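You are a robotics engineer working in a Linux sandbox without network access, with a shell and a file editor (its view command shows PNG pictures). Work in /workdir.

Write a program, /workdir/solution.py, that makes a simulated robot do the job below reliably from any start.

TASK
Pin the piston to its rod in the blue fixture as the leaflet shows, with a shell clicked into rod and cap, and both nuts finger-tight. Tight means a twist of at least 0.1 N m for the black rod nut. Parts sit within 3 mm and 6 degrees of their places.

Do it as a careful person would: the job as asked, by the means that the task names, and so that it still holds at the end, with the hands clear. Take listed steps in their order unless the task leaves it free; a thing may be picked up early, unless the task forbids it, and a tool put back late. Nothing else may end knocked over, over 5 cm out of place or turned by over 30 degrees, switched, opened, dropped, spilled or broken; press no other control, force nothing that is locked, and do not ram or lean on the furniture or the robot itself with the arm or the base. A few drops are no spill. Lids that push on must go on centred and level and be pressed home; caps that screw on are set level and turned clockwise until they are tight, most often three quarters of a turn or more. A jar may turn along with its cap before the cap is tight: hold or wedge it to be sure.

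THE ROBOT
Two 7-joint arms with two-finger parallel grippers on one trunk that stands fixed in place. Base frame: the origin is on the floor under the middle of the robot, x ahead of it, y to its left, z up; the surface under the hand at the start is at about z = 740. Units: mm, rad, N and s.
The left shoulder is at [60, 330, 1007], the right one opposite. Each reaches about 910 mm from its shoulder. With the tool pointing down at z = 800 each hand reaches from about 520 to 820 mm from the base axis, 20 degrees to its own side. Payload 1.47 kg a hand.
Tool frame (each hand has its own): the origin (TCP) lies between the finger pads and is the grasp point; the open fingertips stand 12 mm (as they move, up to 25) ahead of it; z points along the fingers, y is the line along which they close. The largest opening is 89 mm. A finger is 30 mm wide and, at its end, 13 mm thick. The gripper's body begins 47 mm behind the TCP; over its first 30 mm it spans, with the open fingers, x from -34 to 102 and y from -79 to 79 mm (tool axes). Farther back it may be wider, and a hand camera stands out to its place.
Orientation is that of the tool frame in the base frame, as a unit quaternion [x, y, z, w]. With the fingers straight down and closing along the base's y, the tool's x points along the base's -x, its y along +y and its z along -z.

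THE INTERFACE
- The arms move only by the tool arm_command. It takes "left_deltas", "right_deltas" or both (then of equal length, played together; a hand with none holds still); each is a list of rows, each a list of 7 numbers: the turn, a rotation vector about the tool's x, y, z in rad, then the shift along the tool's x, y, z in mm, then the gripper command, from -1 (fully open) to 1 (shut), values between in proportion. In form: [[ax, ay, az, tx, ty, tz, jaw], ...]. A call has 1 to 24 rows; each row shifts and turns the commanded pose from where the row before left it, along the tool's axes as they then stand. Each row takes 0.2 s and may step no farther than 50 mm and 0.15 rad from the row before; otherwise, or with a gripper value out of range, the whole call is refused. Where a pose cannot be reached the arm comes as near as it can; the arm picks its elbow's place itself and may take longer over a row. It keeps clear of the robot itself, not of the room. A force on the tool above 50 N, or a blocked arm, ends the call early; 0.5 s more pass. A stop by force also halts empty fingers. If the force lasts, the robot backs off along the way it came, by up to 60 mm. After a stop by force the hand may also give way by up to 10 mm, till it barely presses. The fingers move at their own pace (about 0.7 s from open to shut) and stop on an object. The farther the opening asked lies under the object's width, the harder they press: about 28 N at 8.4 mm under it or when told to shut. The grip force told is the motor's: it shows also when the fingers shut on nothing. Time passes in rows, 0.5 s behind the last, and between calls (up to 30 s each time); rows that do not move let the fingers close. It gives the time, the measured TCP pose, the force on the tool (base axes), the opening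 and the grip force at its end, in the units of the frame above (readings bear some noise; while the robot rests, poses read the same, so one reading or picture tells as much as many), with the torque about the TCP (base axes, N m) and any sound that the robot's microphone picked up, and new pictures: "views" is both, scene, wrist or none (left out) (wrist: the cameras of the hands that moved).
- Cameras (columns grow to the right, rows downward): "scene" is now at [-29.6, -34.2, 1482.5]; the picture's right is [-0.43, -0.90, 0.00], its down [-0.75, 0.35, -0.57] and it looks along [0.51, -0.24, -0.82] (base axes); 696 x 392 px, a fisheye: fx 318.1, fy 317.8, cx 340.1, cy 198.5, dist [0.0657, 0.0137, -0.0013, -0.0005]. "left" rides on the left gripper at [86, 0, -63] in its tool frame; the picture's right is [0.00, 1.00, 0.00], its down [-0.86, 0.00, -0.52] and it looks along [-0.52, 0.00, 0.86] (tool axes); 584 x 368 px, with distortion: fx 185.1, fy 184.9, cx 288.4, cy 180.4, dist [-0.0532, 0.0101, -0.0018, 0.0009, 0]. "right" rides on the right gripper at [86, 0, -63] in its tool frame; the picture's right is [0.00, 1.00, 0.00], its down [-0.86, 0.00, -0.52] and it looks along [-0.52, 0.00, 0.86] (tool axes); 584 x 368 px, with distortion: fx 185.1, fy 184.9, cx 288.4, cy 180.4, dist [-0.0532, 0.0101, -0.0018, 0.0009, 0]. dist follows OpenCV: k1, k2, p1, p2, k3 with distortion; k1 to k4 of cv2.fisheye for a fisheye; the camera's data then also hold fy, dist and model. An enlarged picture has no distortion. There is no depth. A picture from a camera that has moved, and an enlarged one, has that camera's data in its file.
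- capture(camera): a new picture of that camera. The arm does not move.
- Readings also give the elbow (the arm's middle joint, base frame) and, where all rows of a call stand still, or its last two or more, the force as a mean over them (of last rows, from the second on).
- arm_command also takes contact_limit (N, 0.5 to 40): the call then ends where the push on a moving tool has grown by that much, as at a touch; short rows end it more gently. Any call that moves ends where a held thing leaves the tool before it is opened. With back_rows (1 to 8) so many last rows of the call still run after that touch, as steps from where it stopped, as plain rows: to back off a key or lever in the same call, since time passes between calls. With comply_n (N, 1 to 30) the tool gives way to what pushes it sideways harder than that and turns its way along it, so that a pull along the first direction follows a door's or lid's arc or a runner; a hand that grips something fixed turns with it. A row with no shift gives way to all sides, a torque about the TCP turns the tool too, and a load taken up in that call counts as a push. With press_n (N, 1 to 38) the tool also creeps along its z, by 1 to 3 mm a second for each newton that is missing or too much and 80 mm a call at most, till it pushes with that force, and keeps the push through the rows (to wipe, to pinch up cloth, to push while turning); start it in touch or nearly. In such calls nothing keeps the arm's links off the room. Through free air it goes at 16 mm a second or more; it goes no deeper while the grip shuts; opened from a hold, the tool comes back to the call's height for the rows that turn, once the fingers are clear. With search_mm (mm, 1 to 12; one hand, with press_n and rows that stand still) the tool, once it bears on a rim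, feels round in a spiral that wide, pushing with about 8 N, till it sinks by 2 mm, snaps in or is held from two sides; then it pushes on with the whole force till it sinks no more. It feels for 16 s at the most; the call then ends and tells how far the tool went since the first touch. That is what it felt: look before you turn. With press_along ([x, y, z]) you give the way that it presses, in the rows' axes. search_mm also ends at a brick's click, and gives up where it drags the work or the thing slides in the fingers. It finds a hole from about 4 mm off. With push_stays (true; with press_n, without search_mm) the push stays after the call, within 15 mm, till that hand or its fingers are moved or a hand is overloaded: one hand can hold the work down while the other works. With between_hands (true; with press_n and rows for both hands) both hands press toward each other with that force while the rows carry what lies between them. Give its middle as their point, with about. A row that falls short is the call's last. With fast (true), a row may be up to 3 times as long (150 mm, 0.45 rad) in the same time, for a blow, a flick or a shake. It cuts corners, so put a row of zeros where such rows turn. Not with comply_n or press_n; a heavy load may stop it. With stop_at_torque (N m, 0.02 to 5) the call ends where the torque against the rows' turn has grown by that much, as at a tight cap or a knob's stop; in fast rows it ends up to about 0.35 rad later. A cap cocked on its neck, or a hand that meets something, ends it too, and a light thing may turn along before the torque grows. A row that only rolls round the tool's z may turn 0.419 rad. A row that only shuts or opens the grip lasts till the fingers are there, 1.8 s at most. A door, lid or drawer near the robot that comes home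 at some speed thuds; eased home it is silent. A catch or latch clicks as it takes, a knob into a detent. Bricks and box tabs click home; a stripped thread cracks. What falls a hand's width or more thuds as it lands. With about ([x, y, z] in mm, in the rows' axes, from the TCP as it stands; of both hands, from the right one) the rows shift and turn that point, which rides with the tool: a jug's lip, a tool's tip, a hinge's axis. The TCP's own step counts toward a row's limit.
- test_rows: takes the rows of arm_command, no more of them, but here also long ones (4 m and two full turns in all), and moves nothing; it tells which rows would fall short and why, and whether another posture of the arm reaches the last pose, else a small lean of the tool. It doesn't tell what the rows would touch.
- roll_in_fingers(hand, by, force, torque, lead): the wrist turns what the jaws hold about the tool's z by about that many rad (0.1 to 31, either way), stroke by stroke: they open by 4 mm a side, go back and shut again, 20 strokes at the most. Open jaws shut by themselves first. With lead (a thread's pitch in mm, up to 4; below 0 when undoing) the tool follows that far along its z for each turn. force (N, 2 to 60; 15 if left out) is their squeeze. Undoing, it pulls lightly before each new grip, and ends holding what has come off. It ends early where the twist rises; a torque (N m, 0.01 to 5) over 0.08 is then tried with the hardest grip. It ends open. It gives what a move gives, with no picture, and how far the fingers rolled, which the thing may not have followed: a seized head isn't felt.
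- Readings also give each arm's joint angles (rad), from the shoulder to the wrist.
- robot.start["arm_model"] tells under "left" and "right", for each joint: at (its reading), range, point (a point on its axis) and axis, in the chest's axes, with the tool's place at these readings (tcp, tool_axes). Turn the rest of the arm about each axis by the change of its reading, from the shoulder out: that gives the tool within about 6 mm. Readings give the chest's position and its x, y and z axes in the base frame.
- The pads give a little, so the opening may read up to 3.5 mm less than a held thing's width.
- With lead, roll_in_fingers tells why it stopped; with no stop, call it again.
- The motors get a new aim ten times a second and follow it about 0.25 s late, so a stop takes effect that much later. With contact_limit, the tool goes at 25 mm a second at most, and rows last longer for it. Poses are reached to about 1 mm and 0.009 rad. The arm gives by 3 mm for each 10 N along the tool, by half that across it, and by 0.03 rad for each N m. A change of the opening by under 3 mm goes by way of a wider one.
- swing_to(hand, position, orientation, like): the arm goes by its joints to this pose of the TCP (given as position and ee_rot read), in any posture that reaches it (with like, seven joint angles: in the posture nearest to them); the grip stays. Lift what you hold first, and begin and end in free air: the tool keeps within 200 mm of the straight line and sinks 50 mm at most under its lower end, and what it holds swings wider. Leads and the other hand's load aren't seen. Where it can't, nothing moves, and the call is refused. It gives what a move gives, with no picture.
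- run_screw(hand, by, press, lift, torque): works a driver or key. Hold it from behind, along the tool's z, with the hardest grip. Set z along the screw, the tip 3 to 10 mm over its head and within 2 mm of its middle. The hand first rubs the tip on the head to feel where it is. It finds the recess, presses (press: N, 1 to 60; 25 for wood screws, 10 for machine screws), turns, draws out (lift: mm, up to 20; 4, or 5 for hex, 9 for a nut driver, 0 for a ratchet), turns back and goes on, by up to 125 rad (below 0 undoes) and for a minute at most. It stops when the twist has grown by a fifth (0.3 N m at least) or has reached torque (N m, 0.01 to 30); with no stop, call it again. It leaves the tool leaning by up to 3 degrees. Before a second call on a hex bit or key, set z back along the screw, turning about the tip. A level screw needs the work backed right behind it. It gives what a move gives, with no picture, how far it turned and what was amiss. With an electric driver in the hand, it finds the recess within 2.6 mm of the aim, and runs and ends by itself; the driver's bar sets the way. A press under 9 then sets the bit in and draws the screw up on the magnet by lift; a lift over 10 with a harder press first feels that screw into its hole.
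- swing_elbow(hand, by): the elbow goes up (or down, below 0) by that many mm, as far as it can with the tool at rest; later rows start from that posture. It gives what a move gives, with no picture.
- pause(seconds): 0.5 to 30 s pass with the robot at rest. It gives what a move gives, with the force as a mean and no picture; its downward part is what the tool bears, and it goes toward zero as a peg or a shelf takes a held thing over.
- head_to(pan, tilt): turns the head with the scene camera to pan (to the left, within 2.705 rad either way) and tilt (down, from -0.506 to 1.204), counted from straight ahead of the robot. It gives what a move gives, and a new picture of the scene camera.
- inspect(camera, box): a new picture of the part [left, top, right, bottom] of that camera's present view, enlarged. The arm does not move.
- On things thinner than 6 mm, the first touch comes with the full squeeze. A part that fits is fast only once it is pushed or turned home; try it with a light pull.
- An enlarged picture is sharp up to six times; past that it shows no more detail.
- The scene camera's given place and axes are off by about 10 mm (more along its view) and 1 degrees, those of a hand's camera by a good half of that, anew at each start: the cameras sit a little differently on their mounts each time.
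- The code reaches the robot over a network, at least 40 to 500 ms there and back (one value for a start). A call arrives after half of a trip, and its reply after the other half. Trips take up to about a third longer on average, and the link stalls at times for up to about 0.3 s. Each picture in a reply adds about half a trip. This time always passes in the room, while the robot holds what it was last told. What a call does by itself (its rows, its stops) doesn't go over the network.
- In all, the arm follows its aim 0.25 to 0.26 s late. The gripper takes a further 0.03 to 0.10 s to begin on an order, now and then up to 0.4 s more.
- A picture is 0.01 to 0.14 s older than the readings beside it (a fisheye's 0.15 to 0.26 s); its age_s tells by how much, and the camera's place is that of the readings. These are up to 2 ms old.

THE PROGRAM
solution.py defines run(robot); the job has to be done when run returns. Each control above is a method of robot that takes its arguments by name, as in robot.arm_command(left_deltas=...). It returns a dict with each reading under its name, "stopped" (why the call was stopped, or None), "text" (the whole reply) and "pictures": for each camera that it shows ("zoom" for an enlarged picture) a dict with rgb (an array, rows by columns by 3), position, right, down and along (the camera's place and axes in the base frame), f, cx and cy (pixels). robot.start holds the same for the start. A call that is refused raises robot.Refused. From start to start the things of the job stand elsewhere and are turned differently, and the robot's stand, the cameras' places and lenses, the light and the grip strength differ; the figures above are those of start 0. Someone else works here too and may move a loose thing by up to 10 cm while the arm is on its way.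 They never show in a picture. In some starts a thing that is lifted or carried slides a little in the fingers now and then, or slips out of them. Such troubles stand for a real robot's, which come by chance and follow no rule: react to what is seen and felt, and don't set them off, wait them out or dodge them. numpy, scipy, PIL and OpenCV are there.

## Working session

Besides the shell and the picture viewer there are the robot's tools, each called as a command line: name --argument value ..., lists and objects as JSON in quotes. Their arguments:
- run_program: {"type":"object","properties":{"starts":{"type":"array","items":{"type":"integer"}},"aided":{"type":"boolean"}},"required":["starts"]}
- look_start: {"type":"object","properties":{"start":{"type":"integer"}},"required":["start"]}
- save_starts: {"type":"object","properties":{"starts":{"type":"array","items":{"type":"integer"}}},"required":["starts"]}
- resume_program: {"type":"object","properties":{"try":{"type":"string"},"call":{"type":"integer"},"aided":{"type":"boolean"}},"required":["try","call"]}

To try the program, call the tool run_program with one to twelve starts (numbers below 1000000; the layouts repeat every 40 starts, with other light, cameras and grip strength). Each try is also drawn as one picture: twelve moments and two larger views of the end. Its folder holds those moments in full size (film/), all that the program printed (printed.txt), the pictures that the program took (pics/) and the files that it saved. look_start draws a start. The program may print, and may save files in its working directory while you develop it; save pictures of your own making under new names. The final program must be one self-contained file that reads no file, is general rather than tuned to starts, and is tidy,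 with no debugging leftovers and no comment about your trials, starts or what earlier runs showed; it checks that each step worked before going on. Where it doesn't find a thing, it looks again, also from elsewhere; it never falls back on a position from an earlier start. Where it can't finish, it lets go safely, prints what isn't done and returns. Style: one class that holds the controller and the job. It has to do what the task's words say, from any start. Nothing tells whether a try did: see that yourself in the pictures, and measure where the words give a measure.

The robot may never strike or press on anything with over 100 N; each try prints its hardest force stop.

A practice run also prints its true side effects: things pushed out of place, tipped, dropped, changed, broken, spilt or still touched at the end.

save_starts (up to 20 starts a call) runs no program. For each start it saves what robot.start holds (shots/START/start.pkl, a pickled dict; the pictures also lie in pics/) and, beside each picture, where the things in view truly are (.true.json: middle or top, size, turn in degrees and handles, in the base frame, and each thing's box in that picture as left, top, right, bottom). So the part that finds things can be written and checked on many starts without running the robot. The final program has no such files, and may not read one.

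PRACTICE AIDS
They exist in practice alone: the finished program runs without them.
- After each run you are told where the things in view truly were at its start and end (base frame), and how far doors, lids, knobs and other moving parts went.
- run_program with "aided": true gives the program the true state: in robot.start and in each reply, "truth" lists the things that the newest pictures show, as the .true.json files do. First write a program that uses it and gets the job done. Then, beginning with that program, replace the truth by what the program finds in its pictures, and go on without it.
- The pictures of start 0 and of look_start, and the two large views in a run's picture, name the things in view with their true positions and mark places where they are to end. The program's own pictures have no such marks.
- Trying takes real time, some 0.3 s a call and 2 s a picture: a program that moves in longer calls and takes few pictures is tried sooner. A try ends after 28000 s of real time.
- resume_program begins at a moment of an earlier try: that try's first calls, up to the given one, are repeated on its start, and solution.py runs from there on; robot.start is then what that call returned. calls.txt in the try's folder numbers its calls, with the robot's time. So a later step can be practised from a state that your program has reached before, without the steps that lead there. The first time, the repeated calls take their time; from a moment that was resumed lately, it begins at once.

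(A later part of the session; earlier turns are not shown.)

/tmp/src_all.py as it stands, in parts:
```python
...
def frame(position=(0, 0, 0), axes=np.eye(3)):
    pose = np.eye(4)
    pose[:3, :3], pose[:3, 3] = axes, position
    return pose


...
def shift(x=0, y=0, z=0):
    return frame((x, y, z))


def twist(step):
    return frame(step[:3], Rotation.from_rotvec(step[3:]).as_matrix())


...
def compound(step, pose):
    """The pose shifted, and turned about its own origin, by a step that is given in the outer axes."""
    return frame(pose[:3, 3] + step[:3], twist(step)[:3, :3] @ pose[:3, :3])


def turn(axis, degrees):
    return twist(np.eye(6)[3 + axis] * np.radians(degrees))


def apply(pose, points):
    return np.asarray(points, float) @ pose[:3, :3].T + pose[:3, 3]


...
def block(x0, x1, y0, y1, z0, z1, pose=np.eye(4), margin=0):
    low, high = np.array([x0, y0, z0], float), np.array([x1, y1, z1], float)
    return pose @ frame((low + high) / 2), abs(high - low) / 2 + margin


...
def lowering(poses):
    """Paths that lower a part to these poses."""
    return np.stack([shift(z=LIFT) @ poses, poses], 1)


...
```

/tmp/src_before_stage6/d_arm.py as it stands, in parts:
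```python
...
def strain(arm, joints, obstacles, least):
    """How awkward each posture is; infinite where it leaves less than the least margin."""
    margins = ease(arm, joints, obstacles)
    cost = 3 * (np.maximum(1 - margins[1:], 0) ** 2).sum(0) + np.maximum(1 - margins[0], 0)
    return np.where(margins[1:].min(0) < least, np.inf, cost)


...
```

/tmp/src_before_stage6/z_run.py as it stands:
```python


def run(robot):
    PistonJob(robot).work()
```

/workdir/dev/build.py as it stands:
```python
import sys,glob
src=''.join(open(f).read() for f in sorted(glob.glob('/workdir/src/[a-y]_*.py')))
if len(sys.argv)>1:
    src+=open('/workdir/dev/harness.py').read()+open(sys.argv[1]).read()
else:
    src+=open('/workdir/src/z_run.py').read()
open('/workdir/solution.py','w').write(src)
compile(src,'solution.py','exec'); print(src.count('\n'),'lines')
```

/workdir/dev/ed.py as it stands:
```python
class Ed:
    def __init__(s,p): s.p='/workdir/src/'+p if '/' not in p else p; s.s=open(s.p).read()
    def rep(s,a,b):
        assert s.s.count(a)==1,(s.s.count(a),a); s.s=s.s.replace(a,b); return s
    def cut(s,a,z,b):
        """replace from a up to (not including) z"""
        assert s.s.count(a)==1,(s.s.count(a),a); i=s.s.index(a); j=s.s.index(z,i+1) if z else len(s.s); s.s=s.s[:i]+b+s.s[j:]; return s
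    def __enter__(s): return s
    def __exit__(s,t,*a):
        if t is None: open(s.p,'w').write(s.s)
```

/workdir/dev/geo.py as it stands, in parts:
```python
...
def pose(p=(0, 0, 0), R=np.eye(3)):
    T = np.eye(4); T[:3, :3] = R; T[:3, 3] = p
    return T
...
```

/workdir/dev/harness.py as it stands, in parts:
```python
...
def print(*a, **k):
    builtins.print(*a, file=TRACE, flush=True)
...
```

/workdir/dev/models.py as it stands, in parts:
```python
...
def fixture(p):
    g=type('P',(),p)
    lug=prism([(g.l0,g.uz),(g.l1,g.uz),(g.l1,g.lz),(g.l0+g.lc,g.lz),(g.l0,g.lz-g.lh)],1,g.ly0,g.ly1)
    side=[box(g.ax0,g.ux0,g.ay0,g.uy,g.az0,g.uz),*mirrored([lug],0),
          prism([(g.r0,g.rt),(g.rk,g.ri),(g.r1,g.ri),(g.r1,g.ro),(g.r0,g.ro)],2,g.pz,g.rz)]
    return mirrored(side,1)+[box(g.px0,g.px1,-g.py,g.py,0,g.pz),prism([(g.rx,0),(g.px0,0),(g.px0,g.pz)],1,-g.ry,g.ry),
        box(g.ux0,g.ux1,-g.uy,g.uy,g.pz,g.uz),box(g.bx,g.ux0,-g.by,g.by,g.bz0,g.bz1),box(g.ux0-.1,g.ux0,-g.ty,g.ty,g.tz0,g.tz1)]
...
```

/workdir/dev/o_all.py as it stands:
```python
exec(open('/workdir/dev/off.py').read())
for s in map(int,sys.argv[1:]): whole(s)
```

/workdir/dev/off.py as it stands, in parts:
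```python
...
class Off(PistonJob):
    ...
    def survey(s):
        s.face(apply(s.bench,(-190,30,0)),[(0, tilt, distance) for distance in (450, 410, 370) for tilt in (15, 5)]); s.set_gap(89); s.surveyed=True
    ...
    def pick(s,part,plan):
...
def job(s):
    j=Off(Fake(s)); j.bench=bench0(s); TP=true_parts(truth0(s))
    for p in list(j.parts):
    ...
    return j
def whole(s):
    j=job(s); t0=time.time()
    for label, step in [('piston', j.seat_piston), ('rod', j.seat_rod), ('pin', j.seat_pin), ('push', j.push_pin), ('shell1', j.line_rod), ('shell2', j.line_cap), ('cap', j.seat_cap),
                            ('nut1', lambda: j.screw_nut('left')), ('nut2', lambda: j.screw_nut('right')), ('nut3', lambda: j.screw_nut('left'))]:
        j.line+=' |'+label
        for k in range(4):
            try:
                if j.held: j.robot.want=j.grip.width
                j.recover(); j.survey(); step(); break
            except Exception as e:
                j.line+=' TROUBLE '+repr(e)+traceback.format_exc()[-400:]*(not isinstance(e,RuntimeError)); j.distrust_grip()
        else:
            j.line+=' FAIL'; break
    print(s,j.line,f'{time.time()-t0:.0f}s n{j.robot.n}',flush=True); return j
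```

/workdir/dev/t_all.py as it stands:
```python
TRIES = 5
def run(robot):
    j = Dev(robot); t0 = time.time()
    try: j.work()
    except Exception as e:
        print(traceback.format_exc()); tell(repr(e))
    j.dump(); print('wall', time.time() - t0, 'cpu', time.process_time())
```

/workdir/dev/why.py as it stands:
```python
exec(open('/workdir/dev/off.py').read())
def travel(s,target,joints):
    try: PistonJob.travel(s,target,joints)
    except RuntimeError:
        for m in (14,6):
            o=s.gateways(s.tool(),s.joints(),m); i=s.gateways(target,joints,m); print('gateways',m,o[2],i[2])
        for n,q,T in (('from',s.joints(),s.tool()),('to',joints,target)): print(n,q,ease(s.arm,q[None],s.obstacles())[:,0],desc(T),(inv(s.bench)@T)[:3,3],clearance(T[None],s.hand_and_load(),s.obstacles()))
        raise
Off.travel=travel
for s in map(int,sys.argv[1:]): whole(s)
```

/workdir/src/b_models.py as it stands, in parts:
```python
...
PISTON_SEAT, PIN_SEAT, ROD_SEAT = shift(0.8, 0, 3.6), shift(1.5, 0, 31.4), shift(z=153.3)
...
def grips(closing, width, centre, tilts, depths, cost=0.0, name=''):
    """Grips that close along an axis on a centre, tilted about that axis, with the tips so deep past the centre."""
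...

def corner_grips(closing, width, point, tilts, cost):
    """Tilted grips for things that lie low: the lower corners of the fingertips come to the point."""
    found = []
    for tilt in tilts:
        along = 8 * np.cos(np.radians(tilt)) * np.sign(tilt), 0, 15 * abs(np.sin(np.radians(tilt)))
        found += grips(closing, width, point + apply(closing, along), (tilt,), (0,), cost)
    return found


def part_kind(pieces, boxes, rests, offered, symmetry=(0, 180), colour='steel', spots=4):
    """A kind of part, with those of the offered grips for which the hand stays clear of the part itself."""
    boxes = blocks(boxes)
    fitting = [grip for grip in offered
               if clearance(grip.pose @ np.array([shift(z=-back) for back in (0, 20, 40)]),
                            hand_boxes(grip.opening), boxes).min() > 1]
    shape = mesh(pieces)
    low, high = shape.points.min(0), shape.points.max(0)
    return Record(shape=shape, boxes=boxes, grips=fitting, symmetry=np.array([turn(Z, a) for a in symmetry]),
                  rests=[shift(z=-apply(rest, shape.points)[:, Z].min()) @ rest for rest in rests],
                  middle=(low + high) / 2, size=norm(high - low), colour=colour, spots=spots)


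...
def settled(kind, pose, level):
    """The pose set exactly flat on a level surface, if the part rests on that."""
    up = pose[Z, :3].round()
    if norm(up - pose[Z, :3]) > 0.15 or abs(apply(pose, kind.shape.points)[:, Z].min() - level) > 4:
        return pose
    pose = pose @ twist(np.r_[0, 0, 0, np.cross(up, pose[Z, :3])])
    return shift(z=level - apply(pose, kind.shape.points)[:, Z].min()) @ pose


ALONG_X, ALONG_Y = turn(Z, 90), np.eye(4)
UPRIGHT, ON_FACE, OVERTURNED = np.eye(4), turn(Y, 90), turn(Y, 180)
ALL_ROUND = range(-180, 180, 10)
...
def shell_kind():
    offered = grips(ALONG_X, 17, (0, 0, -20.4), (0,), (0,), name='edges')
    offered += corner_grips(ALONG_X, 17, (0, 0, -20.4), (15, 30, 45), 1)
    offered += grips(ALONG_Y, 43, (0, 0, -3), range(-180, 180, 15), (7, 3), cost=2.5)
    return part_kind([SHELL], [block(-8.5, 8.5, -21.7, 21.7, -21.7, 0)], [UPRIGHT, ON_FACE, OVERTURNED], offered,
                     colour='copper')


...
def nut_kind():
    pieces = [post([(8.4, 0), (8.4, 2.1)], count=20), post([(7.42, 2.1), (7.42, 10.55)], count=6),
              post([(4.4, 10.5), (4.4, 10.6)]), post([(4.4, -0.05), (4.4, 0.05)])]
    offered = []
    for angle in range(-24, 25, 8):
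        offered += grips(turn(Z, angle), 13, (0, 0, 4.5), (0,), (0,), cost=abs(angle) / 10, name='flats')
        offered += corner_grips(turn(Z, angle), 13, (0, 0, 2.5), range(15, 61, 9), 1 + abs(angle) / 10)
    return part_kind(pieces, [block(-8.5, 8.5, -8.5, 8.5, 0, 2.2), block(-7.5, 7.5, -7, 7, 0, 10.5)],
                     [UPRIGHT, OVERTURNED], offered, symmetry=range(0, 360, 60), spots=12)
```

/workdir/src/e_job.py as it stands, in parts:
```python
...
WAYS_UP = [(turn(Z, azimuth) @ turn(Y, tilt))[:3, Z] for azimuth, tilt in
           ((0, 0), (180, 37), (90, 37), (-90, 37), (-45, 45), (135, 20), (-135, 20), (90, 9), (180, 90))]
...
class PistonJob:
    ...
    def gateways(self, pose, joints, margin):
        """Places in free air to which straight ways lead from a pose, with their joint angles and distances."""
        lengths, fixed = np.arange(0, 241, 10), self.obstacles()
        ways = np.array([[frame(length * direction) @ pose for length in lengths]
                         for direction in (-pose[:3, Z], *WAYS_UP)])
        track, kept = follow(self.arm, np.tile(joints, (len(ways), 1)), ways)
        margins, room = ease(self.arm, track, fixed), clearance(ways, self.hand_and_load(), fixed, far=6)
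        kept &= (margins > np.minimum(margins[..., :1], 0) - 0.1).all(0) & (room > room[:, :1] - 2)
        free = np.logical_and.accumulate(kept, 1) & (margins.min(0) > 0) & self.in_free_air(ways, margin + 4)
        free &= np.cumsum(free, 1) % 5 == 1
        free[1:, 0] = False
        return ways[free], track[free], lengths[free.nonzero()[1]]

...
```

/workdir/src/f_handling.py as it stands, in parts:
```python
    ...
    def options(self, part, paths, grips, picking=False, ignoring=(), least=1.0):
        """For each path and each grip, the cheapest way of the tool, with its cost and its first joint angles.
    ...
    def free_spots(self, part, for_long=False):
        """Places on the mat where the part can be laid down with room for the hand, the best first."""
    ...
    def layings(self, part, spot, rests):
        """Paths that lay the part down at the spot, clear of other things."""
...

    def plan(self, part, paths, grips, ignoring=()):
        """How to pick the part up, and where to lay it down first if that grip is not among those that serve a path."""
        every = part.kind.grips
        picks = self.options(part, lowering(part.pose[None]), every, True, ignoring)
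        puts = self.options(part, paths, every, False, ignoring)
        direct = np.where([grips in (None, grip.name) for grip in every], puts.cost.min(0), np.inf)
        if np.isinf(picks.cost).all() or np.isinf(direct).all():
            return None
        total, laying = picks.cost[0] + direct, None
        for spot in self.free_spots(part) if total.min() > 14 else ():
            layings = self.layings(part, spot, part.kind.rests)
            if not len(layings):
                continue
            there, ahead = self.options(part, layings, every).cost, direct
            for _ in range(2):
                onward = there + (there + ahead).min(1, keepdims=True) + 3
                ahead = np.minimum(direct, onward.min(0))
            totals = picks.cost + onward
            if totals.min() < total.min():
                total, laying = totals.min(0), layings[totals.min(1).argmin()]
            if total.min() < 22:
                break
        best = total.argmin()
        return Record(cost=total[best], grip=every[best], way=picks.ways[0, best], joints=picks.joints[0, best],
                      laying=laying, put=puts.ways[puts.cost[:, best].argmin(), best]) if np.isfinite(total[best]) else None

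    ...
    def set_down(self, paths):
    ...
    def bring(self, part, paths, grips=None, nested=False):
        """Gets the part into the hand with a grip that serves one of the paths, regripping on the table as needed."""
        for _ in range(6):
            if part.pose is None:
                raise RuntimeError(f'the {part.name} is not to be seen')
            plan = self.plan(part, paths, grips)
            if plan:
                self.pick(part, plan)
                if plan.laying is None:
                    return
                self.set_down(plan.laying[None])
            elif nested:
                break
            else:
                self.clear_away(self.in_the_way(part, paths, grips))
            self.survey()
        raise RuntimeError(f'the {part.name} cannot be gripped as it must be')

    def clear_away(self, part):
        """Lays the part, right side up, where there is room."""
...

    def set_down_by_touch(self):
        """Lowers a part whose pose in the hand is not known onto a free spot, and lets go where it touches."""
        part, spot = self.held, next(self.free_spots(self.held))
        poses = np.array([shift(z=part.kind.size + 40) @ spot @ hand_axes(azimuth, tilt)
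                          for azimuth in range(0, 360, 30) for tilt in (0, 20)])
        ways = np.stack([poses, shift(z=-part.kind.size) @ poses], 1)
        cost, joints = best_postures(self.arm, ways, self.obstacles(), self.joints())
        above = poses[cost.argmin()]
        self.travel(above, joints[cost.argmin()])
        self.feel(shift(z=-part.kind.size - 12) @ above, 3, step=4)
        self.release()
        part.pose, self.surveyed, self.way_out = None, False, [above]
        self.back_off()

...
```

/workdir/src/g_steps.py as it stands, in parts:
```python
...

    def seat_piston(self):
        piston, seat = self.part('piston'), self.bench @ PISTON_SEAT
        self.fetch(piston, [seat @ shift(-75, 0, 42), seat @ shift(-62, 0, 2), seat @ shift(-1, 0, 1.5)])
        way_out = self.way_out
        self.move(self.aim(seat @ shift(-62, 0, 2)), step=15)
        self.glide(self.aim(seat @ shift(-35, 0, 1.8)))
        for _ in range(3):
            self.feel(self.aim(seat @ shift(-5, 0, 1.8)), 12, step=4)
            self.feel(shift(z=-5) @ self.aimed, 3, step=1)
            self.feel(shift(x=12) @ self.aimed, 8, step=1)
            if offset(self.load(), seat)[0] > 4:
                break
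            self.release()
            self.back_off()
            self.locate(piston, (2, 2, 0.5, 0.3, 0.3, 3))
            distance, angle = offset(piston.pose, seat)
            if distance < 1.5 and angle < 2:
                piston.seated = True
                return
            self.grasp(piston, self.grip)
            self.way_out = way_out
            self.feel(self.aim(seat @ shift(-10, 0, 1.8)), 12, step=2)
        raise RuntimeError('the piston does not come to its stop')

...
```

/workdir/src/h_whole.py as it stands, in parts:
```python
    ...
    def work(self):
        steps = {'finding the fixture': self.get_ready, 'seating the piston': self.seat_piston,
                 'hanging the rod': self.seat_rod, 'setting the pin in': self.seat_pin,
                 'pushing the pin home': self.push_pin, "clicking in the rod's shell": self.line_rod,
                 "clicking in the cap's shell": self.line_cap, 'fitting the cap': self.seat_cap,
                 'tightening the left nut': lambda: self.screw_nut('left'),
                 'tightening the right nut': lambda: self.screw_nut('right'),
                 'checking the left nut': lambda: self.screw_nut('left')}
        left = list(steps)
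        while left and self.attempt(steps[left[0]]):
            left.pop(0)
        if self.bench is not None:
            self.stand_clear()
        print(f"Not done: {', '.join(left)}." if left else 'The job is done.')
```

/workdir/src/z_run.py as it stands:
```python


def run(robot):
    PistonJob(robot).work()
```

```bash
cd /workdir && python3 - <<'EOF'
exec(open('/workdir/dev/ed.py').read())
with Ed('b_models.py') as e:
    e.cut("def corner_grips(", "def part_kind(", '''def corner_grips(closing, width, point, tilts, cost, ahead=8):
    """Tilted grips for things that lie low: the lower corners of the fingertips come down beside the point."""
    found = []
    for tilt in tilts:
        along = ahead * np.cos(np.radians(tilt)) * np.sign(tilt), 0, 15 * abs(np.sin(np.radians(tilt)))
        found += grips(closing, width, point + apply(closing, along), (tilt,), (0,), cost)
    return found


def turned_back(rest, offered):
    """Grips that were laid out for a part resting another way up, in the part's own frame."""
    return [Record(**{**vars(grip), 'pose': inv(rest) @ grip.pose}) for grip in offered]


def resting(shape, rotation, height=0):
    """The pose in which the shape, turned this way, has its lowest point at that height."""
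    return shift(z=height - apply(rotation, shape.points)[:, Z].min()) @ rotation


''')
    e.rep("rests=[shift(z=-apply(rest, shape.points)[:, Z].min()) @ rest for rest in rests],\n                  middle=",
          "rests=[resting(shape, rest) for rest in rests],\n                  middle=")
    e.rep('''    pose = pose @ twist(np.r_[0, 0, 0, np.cross(up, pose[Z, :3])])
    return shift(z=level - apply(pose, kind.shape.points)[:, Z].min()) @ pose
''', '''    return resting(kind.shape, pose @ twist(np.r_[0, 0, 0, np.cross(up, pose[Z, :3])]), level)
''')
    e.rep("UPRIGHT, ON_FACE, OVERTURNED = np.eye(4), turn(Y, 90), turn(Y, 180)", "UPRIGHT, ON_FACE, OVERTURNED, ON_SIDE = np.eye(4), turn(Y, 90), turn(Y, 180), turn(X, 103)")
    e.rep('''    offered += grips(ALONG_Y, 43, (0, 0, -3), range(-180, 180, 15), (7, 3), cost=2.5)
''', '''    offered += grips(ALONG_Y, 43, (0, 0, -3), range(-45, 46, 15), (7, 3), cost=2.5)
    offered += turned_back(ON_FACE, corner_grips(ALONG_Y, 43, (0, 0, -5), range(-70, 71, 10), 2.5, ahead=12))
    offered += grips(ALONG_X, 17, (0, 0, -20.4), range(120, 241, 10), (4,), cost=2.5)
''')
    e.rep('''    return part_kind(pieces, [block(-8.5, 8.5, -8.5, 8.5, 0, 2.2), block(-7.5, 7.5, -7, 7, 0, 10.5)],
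                     [UPRIGHT, OVERTURNED], offered, symmetry=range(0, 360, 60), spots=12)''',
'''    for rest, point in ((ON_SIDE, (0, -1, -5.5)), (OVERTURNED, (0, 0, -8))):
        offered += turned_back(rest, corner_grips(ALONG_X, 16.8, point, range(-45, 46, 15), 2.5, ahead=11))
    return part_kind(pieces, [block(-8.5, 8.5, -8.5, 8.5, 0, 2.2), block(-7.5, 7.5, -7, 7, 0, 10.5)],
                     [UPRIGHT, OVERTURNED, ON_SIDE], offered, symmetry=range(0, 360, 60), spots=12)''')
with Ed('f_handling.py') as e:
    e.rep('''            elif nested:
                break
            else:
''', '''            elif nested:
                break
            elif part.pose[Z, :3] @ part.kind.rests[0][Z, :3] > 0.9 or not self.tip_over(part):
''')
    e.rep('''    def set_down_by_touch(self):''', '''    def tip_over(self, part):
        """Lets go of a fallen part just above the table, as nearly right side up as the hand can hold it."""
        kind, spot = part.kind, next(self.free_spots(part))
        for lean, height in ((0, 7), (25, 7), (40, 7), (25, 14), (40, 14), (55, 7), (55, 14), (100, 7), (100, 14)):
            rests = [resting(kind.shape, turn(axis, lean) @ kind.rests[0], height) for axis in (X, Y)]
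            paths = self.layings(part, spot, rests)
            plan = self.plan(part, paths, None, regrips=False)
            if plan:
                self.pick(part, plan)
                self.set_down(paths)
                return True
        return False

    def set_down_by_touch(self):''')
    e.rep("def plan(self, part, paths, grips, ignoring=()):", "def plan(self, part, paths, grips, ignoring=(), regrips=True):")
    e.rep("if total.min() > 14 else ():", "if regrips and total.min() > 14 else ():")
with Ed('g_steps.py') as e:
    e.rep("    def seat_piston(self):", '''    def make_room(self):
        """Moves aside the parts that could hardly be got at once the rod stands in the fixture."""
        piston, rod, loose = self.part('piston'), self.part('rod'), self.loose()
        self.parts += [Record(kind=part.kind, pose=self.bench @ seat) for part, seat in
                       ((piston, PISTON_SEAT), (rod, ROD_SEAT))]
        costs = [self.options(part, lowering(part.pose[None]), part.kind.grips, True, loose).cost for part in loose]
        del self.parts[-2:]
        for part, cost in zip(loose, costs):
            if part.name in ('cap', 'shell', 'nut') and (cost < 11).sum() < 3:
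                self.clear_away(part)
                self.survey()

    def seat_piston(self):''')
with Ed('h_whole.py') as e:
    e.rep("        steps = {'finding the fixture': self.get_ready, 'seating the piston': self.seat_piston,\n",
          "        steps = {'finding the fixture': self.get_ready, 'making room': self.make_room,\n                 'seating the piston': self.seat_piston,\n")
with Ed('/workdir/dev/off.py') as e:
    e.rep("[('piston', j.seat_piston)", "[('room', j.make_room), ('piston', j.seat_piston)")
EOF
cat > dev/o_room.py <<'EOF'
exec(open('/workdir/dev/off.py').read())
for s in map(int,sys.argv[1:]):
    j=job(s); j.survey(); piston, rod, loose = j.part('piston'), j.part('rod'), j.loose()
    out=''
    for part in loose:
        if part.name in ('piston','rod','pin'): continue
        c0=j.options(part, lowering(part.pose[None]), part.kind.grips, True, loose).cost
        j.parts += [Record(kind=p.kind, pose=j.bench @ seat) for p, seat in ((piston, PISTON_SEAT), (rod, ROD_SEAT))]
        c=j.options(part, lowering(part.pose[None]), part.kind.grips, True, loose).cost; del j.parts[-2:]
        if (c<11).sum()<6: out+=f" {part.name}{apply(inv(j.bench),part.pose[:3,3])[:2].round()} before {np.sort(c0[0])[:3].round(1)} n{np.isfinite(c0).sum()} after {np.sort(c[0])[:3].round(1)} n{np.isfinite(c).sum()}"
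    if out: print(s,out,flush=True)
EOF
(python3 dev/o_room.py $(seq 0 19) > /tmp/r1.txt 2>&1 &  python3 dev/o_room.py $(seq 20 39) > /tmp/r2.txt 2>&1; wait); cat /tmp/r1.txt /tmp/r2.txt
```

```text
1  cap[67. 78.] before [3.7 4.  inf] n2 after [inf inf inf] n0
30  nut[85. 84.] before [2.4 3.  3.2] n6 after [5.9 6.  inf] n2
```

```bash
cd /workdir && (python3 dev/o_all.py 1 38 > /tmp/r1.txt 2>&1 &  python3 dev/o_all.py 30 39 > /tmp/r2.txt 2>&1; wait); cat /tmp/r1.txt /tmp/r2.txt; python3 dev/build.py dev/t_all.py
```

```text
1  |room 11:t50a-16U>t50a-0U D0 D2 TROUBLE RuntimeError('no clear way leads there') TROUBLE RuntimeError('no clear way leads there') TROUBLE RuntimeError('no clear way leads there') TROUBLE RuntimeError('no clear way leads there') FAIL 12s n23
38  |room |piston 13:t15a-111D>L 4sk:t50a-60U>t50a0U D1 |rod 4en:t0a-19U>t90a0U D2 |pin d2 5en:t20a180D>t20a-0D D2 |push |shell1 1ed:t0a84U>t0a-90U |shell2 2:t40a94D>t40a-150D 1ed:t0a65U>t0a-60U |cap 13:t0a30U>L 9:t60a-90U>L D1 4:t0a30U>t90a-0D D1 |nut1 d1 5fl:t0a-44U>t0a0U |nut2 5fl:t0a11U>t0a0U |nut3 48s n311
30  |room 7:t51a-29U>t51a-106U |piston 5sk:t50a-107U>t50a0U D2 |rod 6en:t0a-153U>t90a0D |pin 5en:t20a180D>t20a-0D D1 |push |shell1 d1 4ed:t0a-98U>t0a90U |shell2 3ed:t0a60U>t0a64U |cap 15:t10a154D>L 11:t60a90U>L 5:t30a-90U>t60a0D D1 |nut1 5fl:t0a35U>t0a0U |nut2 4fl:t0a30U>t0a0U |nut3 45s n299
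39  |room |piston 5sk:t50a-111U>t50a0U D2 |rod 8en:t5a11U>t95a0U D1 |pin d1 5en:t20a180D>t20a-0D D0 D2 |push |shell1 1ed:t0a107U>t0a-90U |shell2 4ed:t0a97U>t0a-65U |cap 14:t60a-155U>L 6:t30a60D>t60a0U |nut1 7fl:t0a32U>t0a8U |nut2 4fl:t0a-25U>t0a0U |nut3 39s n261
1999 lines
```

```bash
cd /workdir && python3 dev/why.py 1 2>&1 | head -20
```

```text
gateways 14 [] [  0  50 100 150 200  50 100 150 200  50 100 150 200  50 100 150 200  50 100 150 200  50 100 150 200  50 100 150 200  50 100 150 200  50 100 150 200  50 100 150 200]
gateways 6 [] [  0  50 100 150 200  50 100 150 200  50 100 150 200  50 100 150 200  50 100 150 200  50 100 150 200  50 100 150 200  50 100 150 200  50 100 150 200  50 100 150 200]
from [ 1.59  0.6  -1.65  2.87  2.53  0.78 -2.23] [-0.16  0.51  0.37  1.03] t50a-0U [-111.92 -139.77   69.89] [5.32]
to [-0.29 -0.65  0.42  2.29  0.24  1.2   0.03] [3.74 1.68 1.67 2.45] t15a-0U [-130.98   30.    348.95] [20.]
gateways 14 [] [  0  50 100 150 200  50 100 150 200  50 100 150 200  50 100 150 200  50 100 150 200  50 100 150 200  50 100 150 200  50 100 150 200  50 100 150 200  50 100 150 200]
gateways 6 [] [  0  50 100 150 200  50 100 150 200  50 100 150 200  50 100 150 200  50 100 150 200  50 100 150 200  50 100 150 200  50 100 150 200  50 100 150 200  50 100 150 200]
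from [ 1.59  0.6  -1.65  2.87  2.53  0.78 -2.23] [-0.16  0.51  0.37  1.03] t50a-0U [-111.92 -139.77   69.89] [5.32]
to [-0.29 -0.65  0.42  2.29  0.24  1.2   0.03] [3.74 1.68 1.67 2.45] t15a-0U [-130.98   30.    348.95] [20.]
gateways 14 [] [  0  50 100 150 200  50 100 150 200  50 100 150 200  50 100 150 200  50 100 150 200  50 100 150 200  50 100 150 200  50 100 150 200  50 100 150 200  50 100 150 200]
gateways 6 [] [  0  50 100 150 200  50 100 150 200  50 100 150 200  50 100 150 200  50 100 150 200  50 100 150 200  50 100 150 200  50 100 150 200  50 100 150 200  50 100 150 200]
from [ 1.59  0.6  -1.65  2.87  2.53  0.78 -2.23] [-0.16  0.51  0.37  1.03] t50a-0U [-111.92 -139.77   69.89] [5.32]
to [-0.29 -0.65  0.42  2.29  0.24  1.2   0.03] [3.74 1.68 1.67 2.45] t15a-0U [-130.98   30.    348.95] [20.]
gateways 14 [] [  0  50 100 150 200  50 100 150 200  50 100 150 200  50 100 150 200  50 100 150 200  50 100 150 200  50 100 150 200  50 100 150 200  50 100 150 200  50 100 150 200]
gateways 6 [] [  0  50 100 150 200  50 100 150 200  50 100 150 200  50 100 150 200  50 100 150 200  50 100 150 200  50 100 150 200  50 100 150 200  50 100 150 200  50 100 150 200]
from [ 1.59  0.6  -1.65  2.87  2.53  0.78 -2.23] [-0.16  0.51  0.37  1.03] t50a-0U [-111.92 -139.77   69.89] [5.32]
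to [-0.29 -0.65  0.42  2.29  0.24  1.2   0.03] [3.74 1.68 1.67 2.45] t15a-0U [-130.98   30.    348.95] [20.]
1  |room 11:t50a-16U>t50a-0U D0 D2 TROUBLE RuntimeError('no clear way leads there') TROUBLE RuntimeError('no clear way leads there') TROUBLE RuntimeError('no clear way leads there') TROUBLE RuntimeError('no clear way leads there') FAIL 12s n23
```

```bash
cd /workdir && python3 - <<'EOF'
exec(open('/workdir/dev/ed.py').read())
with Ed('e_job.py') as e:
    e.rep('''        ways = np.array([[frame(length * direction) @ pose for length in lengths]
                         for direction in (-pose[:3, Z], *WAYS_UP)])
''', '''        righting = np.cross(pose[:3, Z], (0, 0, -1)) / 150
        steps = [np.r_[direction, 0, 0, 0] for direction in (-pose[:3, Z], *WAYS_UP)]
        steps += [np.r_[direction, righting] for direction in WAYS_UP[:3]]
        ways = np.array([[compound(length * step, pose) for length in lengths] for step in steps])
''')
    e.rep('"""Places in free air to which straight ways lead from a pose, with their joint angles and distances."""',
          '"""Places in free air to which straight ways lead from a pose, with their joint angles and distances."""')
with Ed('d_arm.py') as e:
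    e.rep("+ np.maximum(1 - margins[0], 0)\n", "+ np.maximum(1 - margins[0], 0) + 2 * (margins[0] < 0.2)\n")
EOF
(python3 dev/o_all.py $(seq 0 19) > /tmp/r1.txt 2>&1 &  python3 dev/o_all.py $(seq 20 39) > /tmp/r2.txt 2>&1; wait) > /dev/null 2>&1 &
sleep 560; cat /tmp/r1.txt /tmp/r2.txt | sed -E 's/:t[0-9]+a-?[0-9]+[UD]>(t[0-9]+a-?[0-9]+[UD])?//g'
```

```text
0  |room |piston 11sk |rod 10en |pin 6en D0 D0 D2 |push |shell1 1ed |shell2 2ed |cap 17L 14L 6 D1 |nut1 8fl |nut2 5fl D1 |nut3 60s n279
1  |room 11 D0 D0 D2 d2 |piston 9sk TROUBLE RuntimeError('the piston lies badly in the hand') 5sk D1 |rod 10en |pin 6en D0 D2 |push |shell1 1ed |shell2 3ed |cap 20L 14L 6 |nut1 7fl |nut2 11L 5fl |nut3 73s n356
2  |room |piston 5sk |rod 8en D0 D2 |pin d1 5en D2 |push |shell1 1ed |shell2 2ed |cap 14L D1 5 |nut1 4fl |nut2 9fl |nut3 46s n260
3  |room |piston 5sk |rod 7en D0 D2 |pin 5en D2 |push |shell1 1ed |shell2 2ed |cap 15L 11L D1 5 |nut1 7fl |nut2 5fl |nut3 58s n274
4  |room |piston 10sk TROUBLE RuntimeError('the piston lies badly in the hand') D2 10sk |rod 11en |pin 6en D2 |push |shell1 2ed |shell2 1ed |cap 16L 13L D1 6 |nut1 5fl |nut2 6fl |nut3 62s n305
5  |room |piston 9sk |rod 11en |pin 6en D0 D0 D2 |push |shell1 2ed |shell2 3ed |cap 15L 6 |nut1 8fl |nut2 4fl |nut3 48s n266
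6  |room |piston 4sk D1 |rod 10en D0 D0 D2 |pin d2 5en D2 |push |shell1 1ed D1 |shell2 2ed |cap 14L 10L 4 D1 |nut1 d1 6fl |nut2 10L 5fl |nut3 50s n293
7  |room |piston 1 4sk D1 |rod 6en D2 |pin d2 5en D2 |push |shell1 1ed |shell2 1 1ed |cap 11L D2 4 D1 |nut1 d1 4fl |nut2 5fl |nut3 46s n296
8  |room |piston 3sk D1 |rod 11L 6en |pin 5en D0 D2 |push |shell1 1ed |shell2 1ed |cap 11L D1 5 |nut1 10L 4fl |nut2 4fl |nut3 55s n288
9  |room |piston 5sk |rod 11en D0 D0 D2 |pin 5en D2 |push |shell1 1ed |shell2 2ed |cap 13L 10L 4 |nut1 4fl |nut2 4fl |nut3 42s n261
20  |room |piston 9sk |rod 6en D2 |pin d2 5en D2 |push |shell1 1ed |shell2 1ed |cap 11L D1 4 D2 |nut1 d2 12L D2 4fl |nut2 14L 5fl |nut3 55s n305
21  |room |piston 9sk |rod 10en |pin 6en D0 D0 D2 |push |shell1 3ed |shell2 8L 2ed |cap 13L D1 6 |nut1 5fl |nut2 6fl |nut3 55s n278
22  |room |piston 5sk |rod 5en D1 |pin 5en D0 D2 |push |shell1 3ed |shell2 5ed |cap 19L 13L D1 7 |nut1 10L 4fl |nut2 11fl |nut3 48s n297
23  |room |piston 15L 4sk |rod 7en D0 D1 |pin 5en D2 |push |shell1 1ed |shell2 1ed |cap 13L 10L 4 |nut1 4fl |nut2 5fl |nut3 46s n279
24  |room |piston 19skL d1 D1 d1 10sk |rod d1 10en |pin 6en D0 D0 D2 |push |shell1 1ed |shell2 5ed |cap 19L 15L D2 8 |nut1 4fl |nut2 10fl |nut3 68s n309
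25  |room |piston 4sk D1 |rod 10L D2 4en D2 |pin d1 5en D2 |push |shell1 1ed |shell2 1 1ed |cap 10L D1 4 D2 |nut1 d1 4fl |nut2 5fl |nut3 49s n294
26  |room |piston 4sk |rod 10en D0 D1 |pin d1 5en D2 |push |shell1 3ed |shell2 1ed |cap 15L 10L 4 D2 |nut1 d1 4fl |nut2 5fl |nut3 43s n274
27  |room |piston 3sk D1 |rod 4en D2 |pin d2 5en D2 |push |shell1 1ed |shell2 4 D2 1ed |cap 14L 10L 4 D2 |nut1 d2 7fl |nut2 10L 5fl |nut3 54s n316
28  |room |piston 4sk |rod 6en D2 |pin d2 5en D2 |push |shell1 1ed |shell2 2ed |cap 10L 4 D2 |nut1 d1 4fl |nut2 10L 5fl |nut3 41s n274
29  |room |piston 3sk D1 |rod 10L 5en |pin 5en D2 |push |shell1 1ed |shell2 1ed |cap 14L 10L 5 |nut1 4fl |nut2 6fl |nut3 40s n277
30  |room 7 |piston 5sk D2 |rod 6en |pin 5en D1 |push |shell1 4ed |shell2 3ed |cap 15L 11L D1 5 D1 |nut1 5fl |nut2 4fl |nut3 49s n295
```

```bash
cd /workdir && sleep 420; cat /tmp/r1.txt /tmp/r2.txt | sed -E 's/:t[0-9]+a-?[0-9]+[UD]>(t[0-9]+a-?[0-9]+[UD])?//g' | grep -E "TROUBLE|FAIL" | cut -c1-250; cat /tmp/r1.txt /tmp/r2.txt | wc -l; python3 dev/build.py dev/t_all.py
```

```text
1  |room 11 D0 D0 D2 d2 |piston 9sk TROUBLE RuntimeError('the piston lies badly in the hand') 5sk D1 |rod 10en |pin 6en D0 D2 |push |shell1 1ed |shell2 3ed |cap 20L 14L 6 |nut1 7fl |nut2 11L 5fl |nut3 73s n356
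4  |room |piston 10sk TROUBLE RuntimeError('the piston lies badly in the hand') D2 10sk |rod 11en |pin 6en D2 |push |shell1 2ed |shell2 1ed |cap 16L 13L D1 6 |nut1 5fl |nut2 6fl |nut3 62s n305
12  |room |piston 19L 9sk TROUBLE RuntimeError('the piston lies badly in the hand') 10sk |rod 12en |pin 6en D0 D1 |push |shell1 1ed |shell2 3ed |cap 16L 13L D1 6 |nut1 4fl |nut2 4fl |nut3 79s n320
32  |room |piston 10sk TROUBLE RuntimeError('the piston lies badly in the hand') D1 9sk |rod d1 12enL 8en D2 |pin 6en D2 |push |shell1 2ed |shell2 1 6ed |cap 12L D1 6 |nut1 8fl |nut2 5fl |nut3 64s n313
36  |room |piston 2sk D2 |rod 5en D2 |pin d1 5en D2 |push |shell1 1ed |shell2 1ed |cap 14L 9L 4 D1 |nut1 d1 7fl |nut2 TROUBLE RuntimeError('the nut is not to be seen') TROUBLE RuntimeError('the nut is not to be seen') TROUBLE RuntimeError('the nut is
34
2001 lines
```

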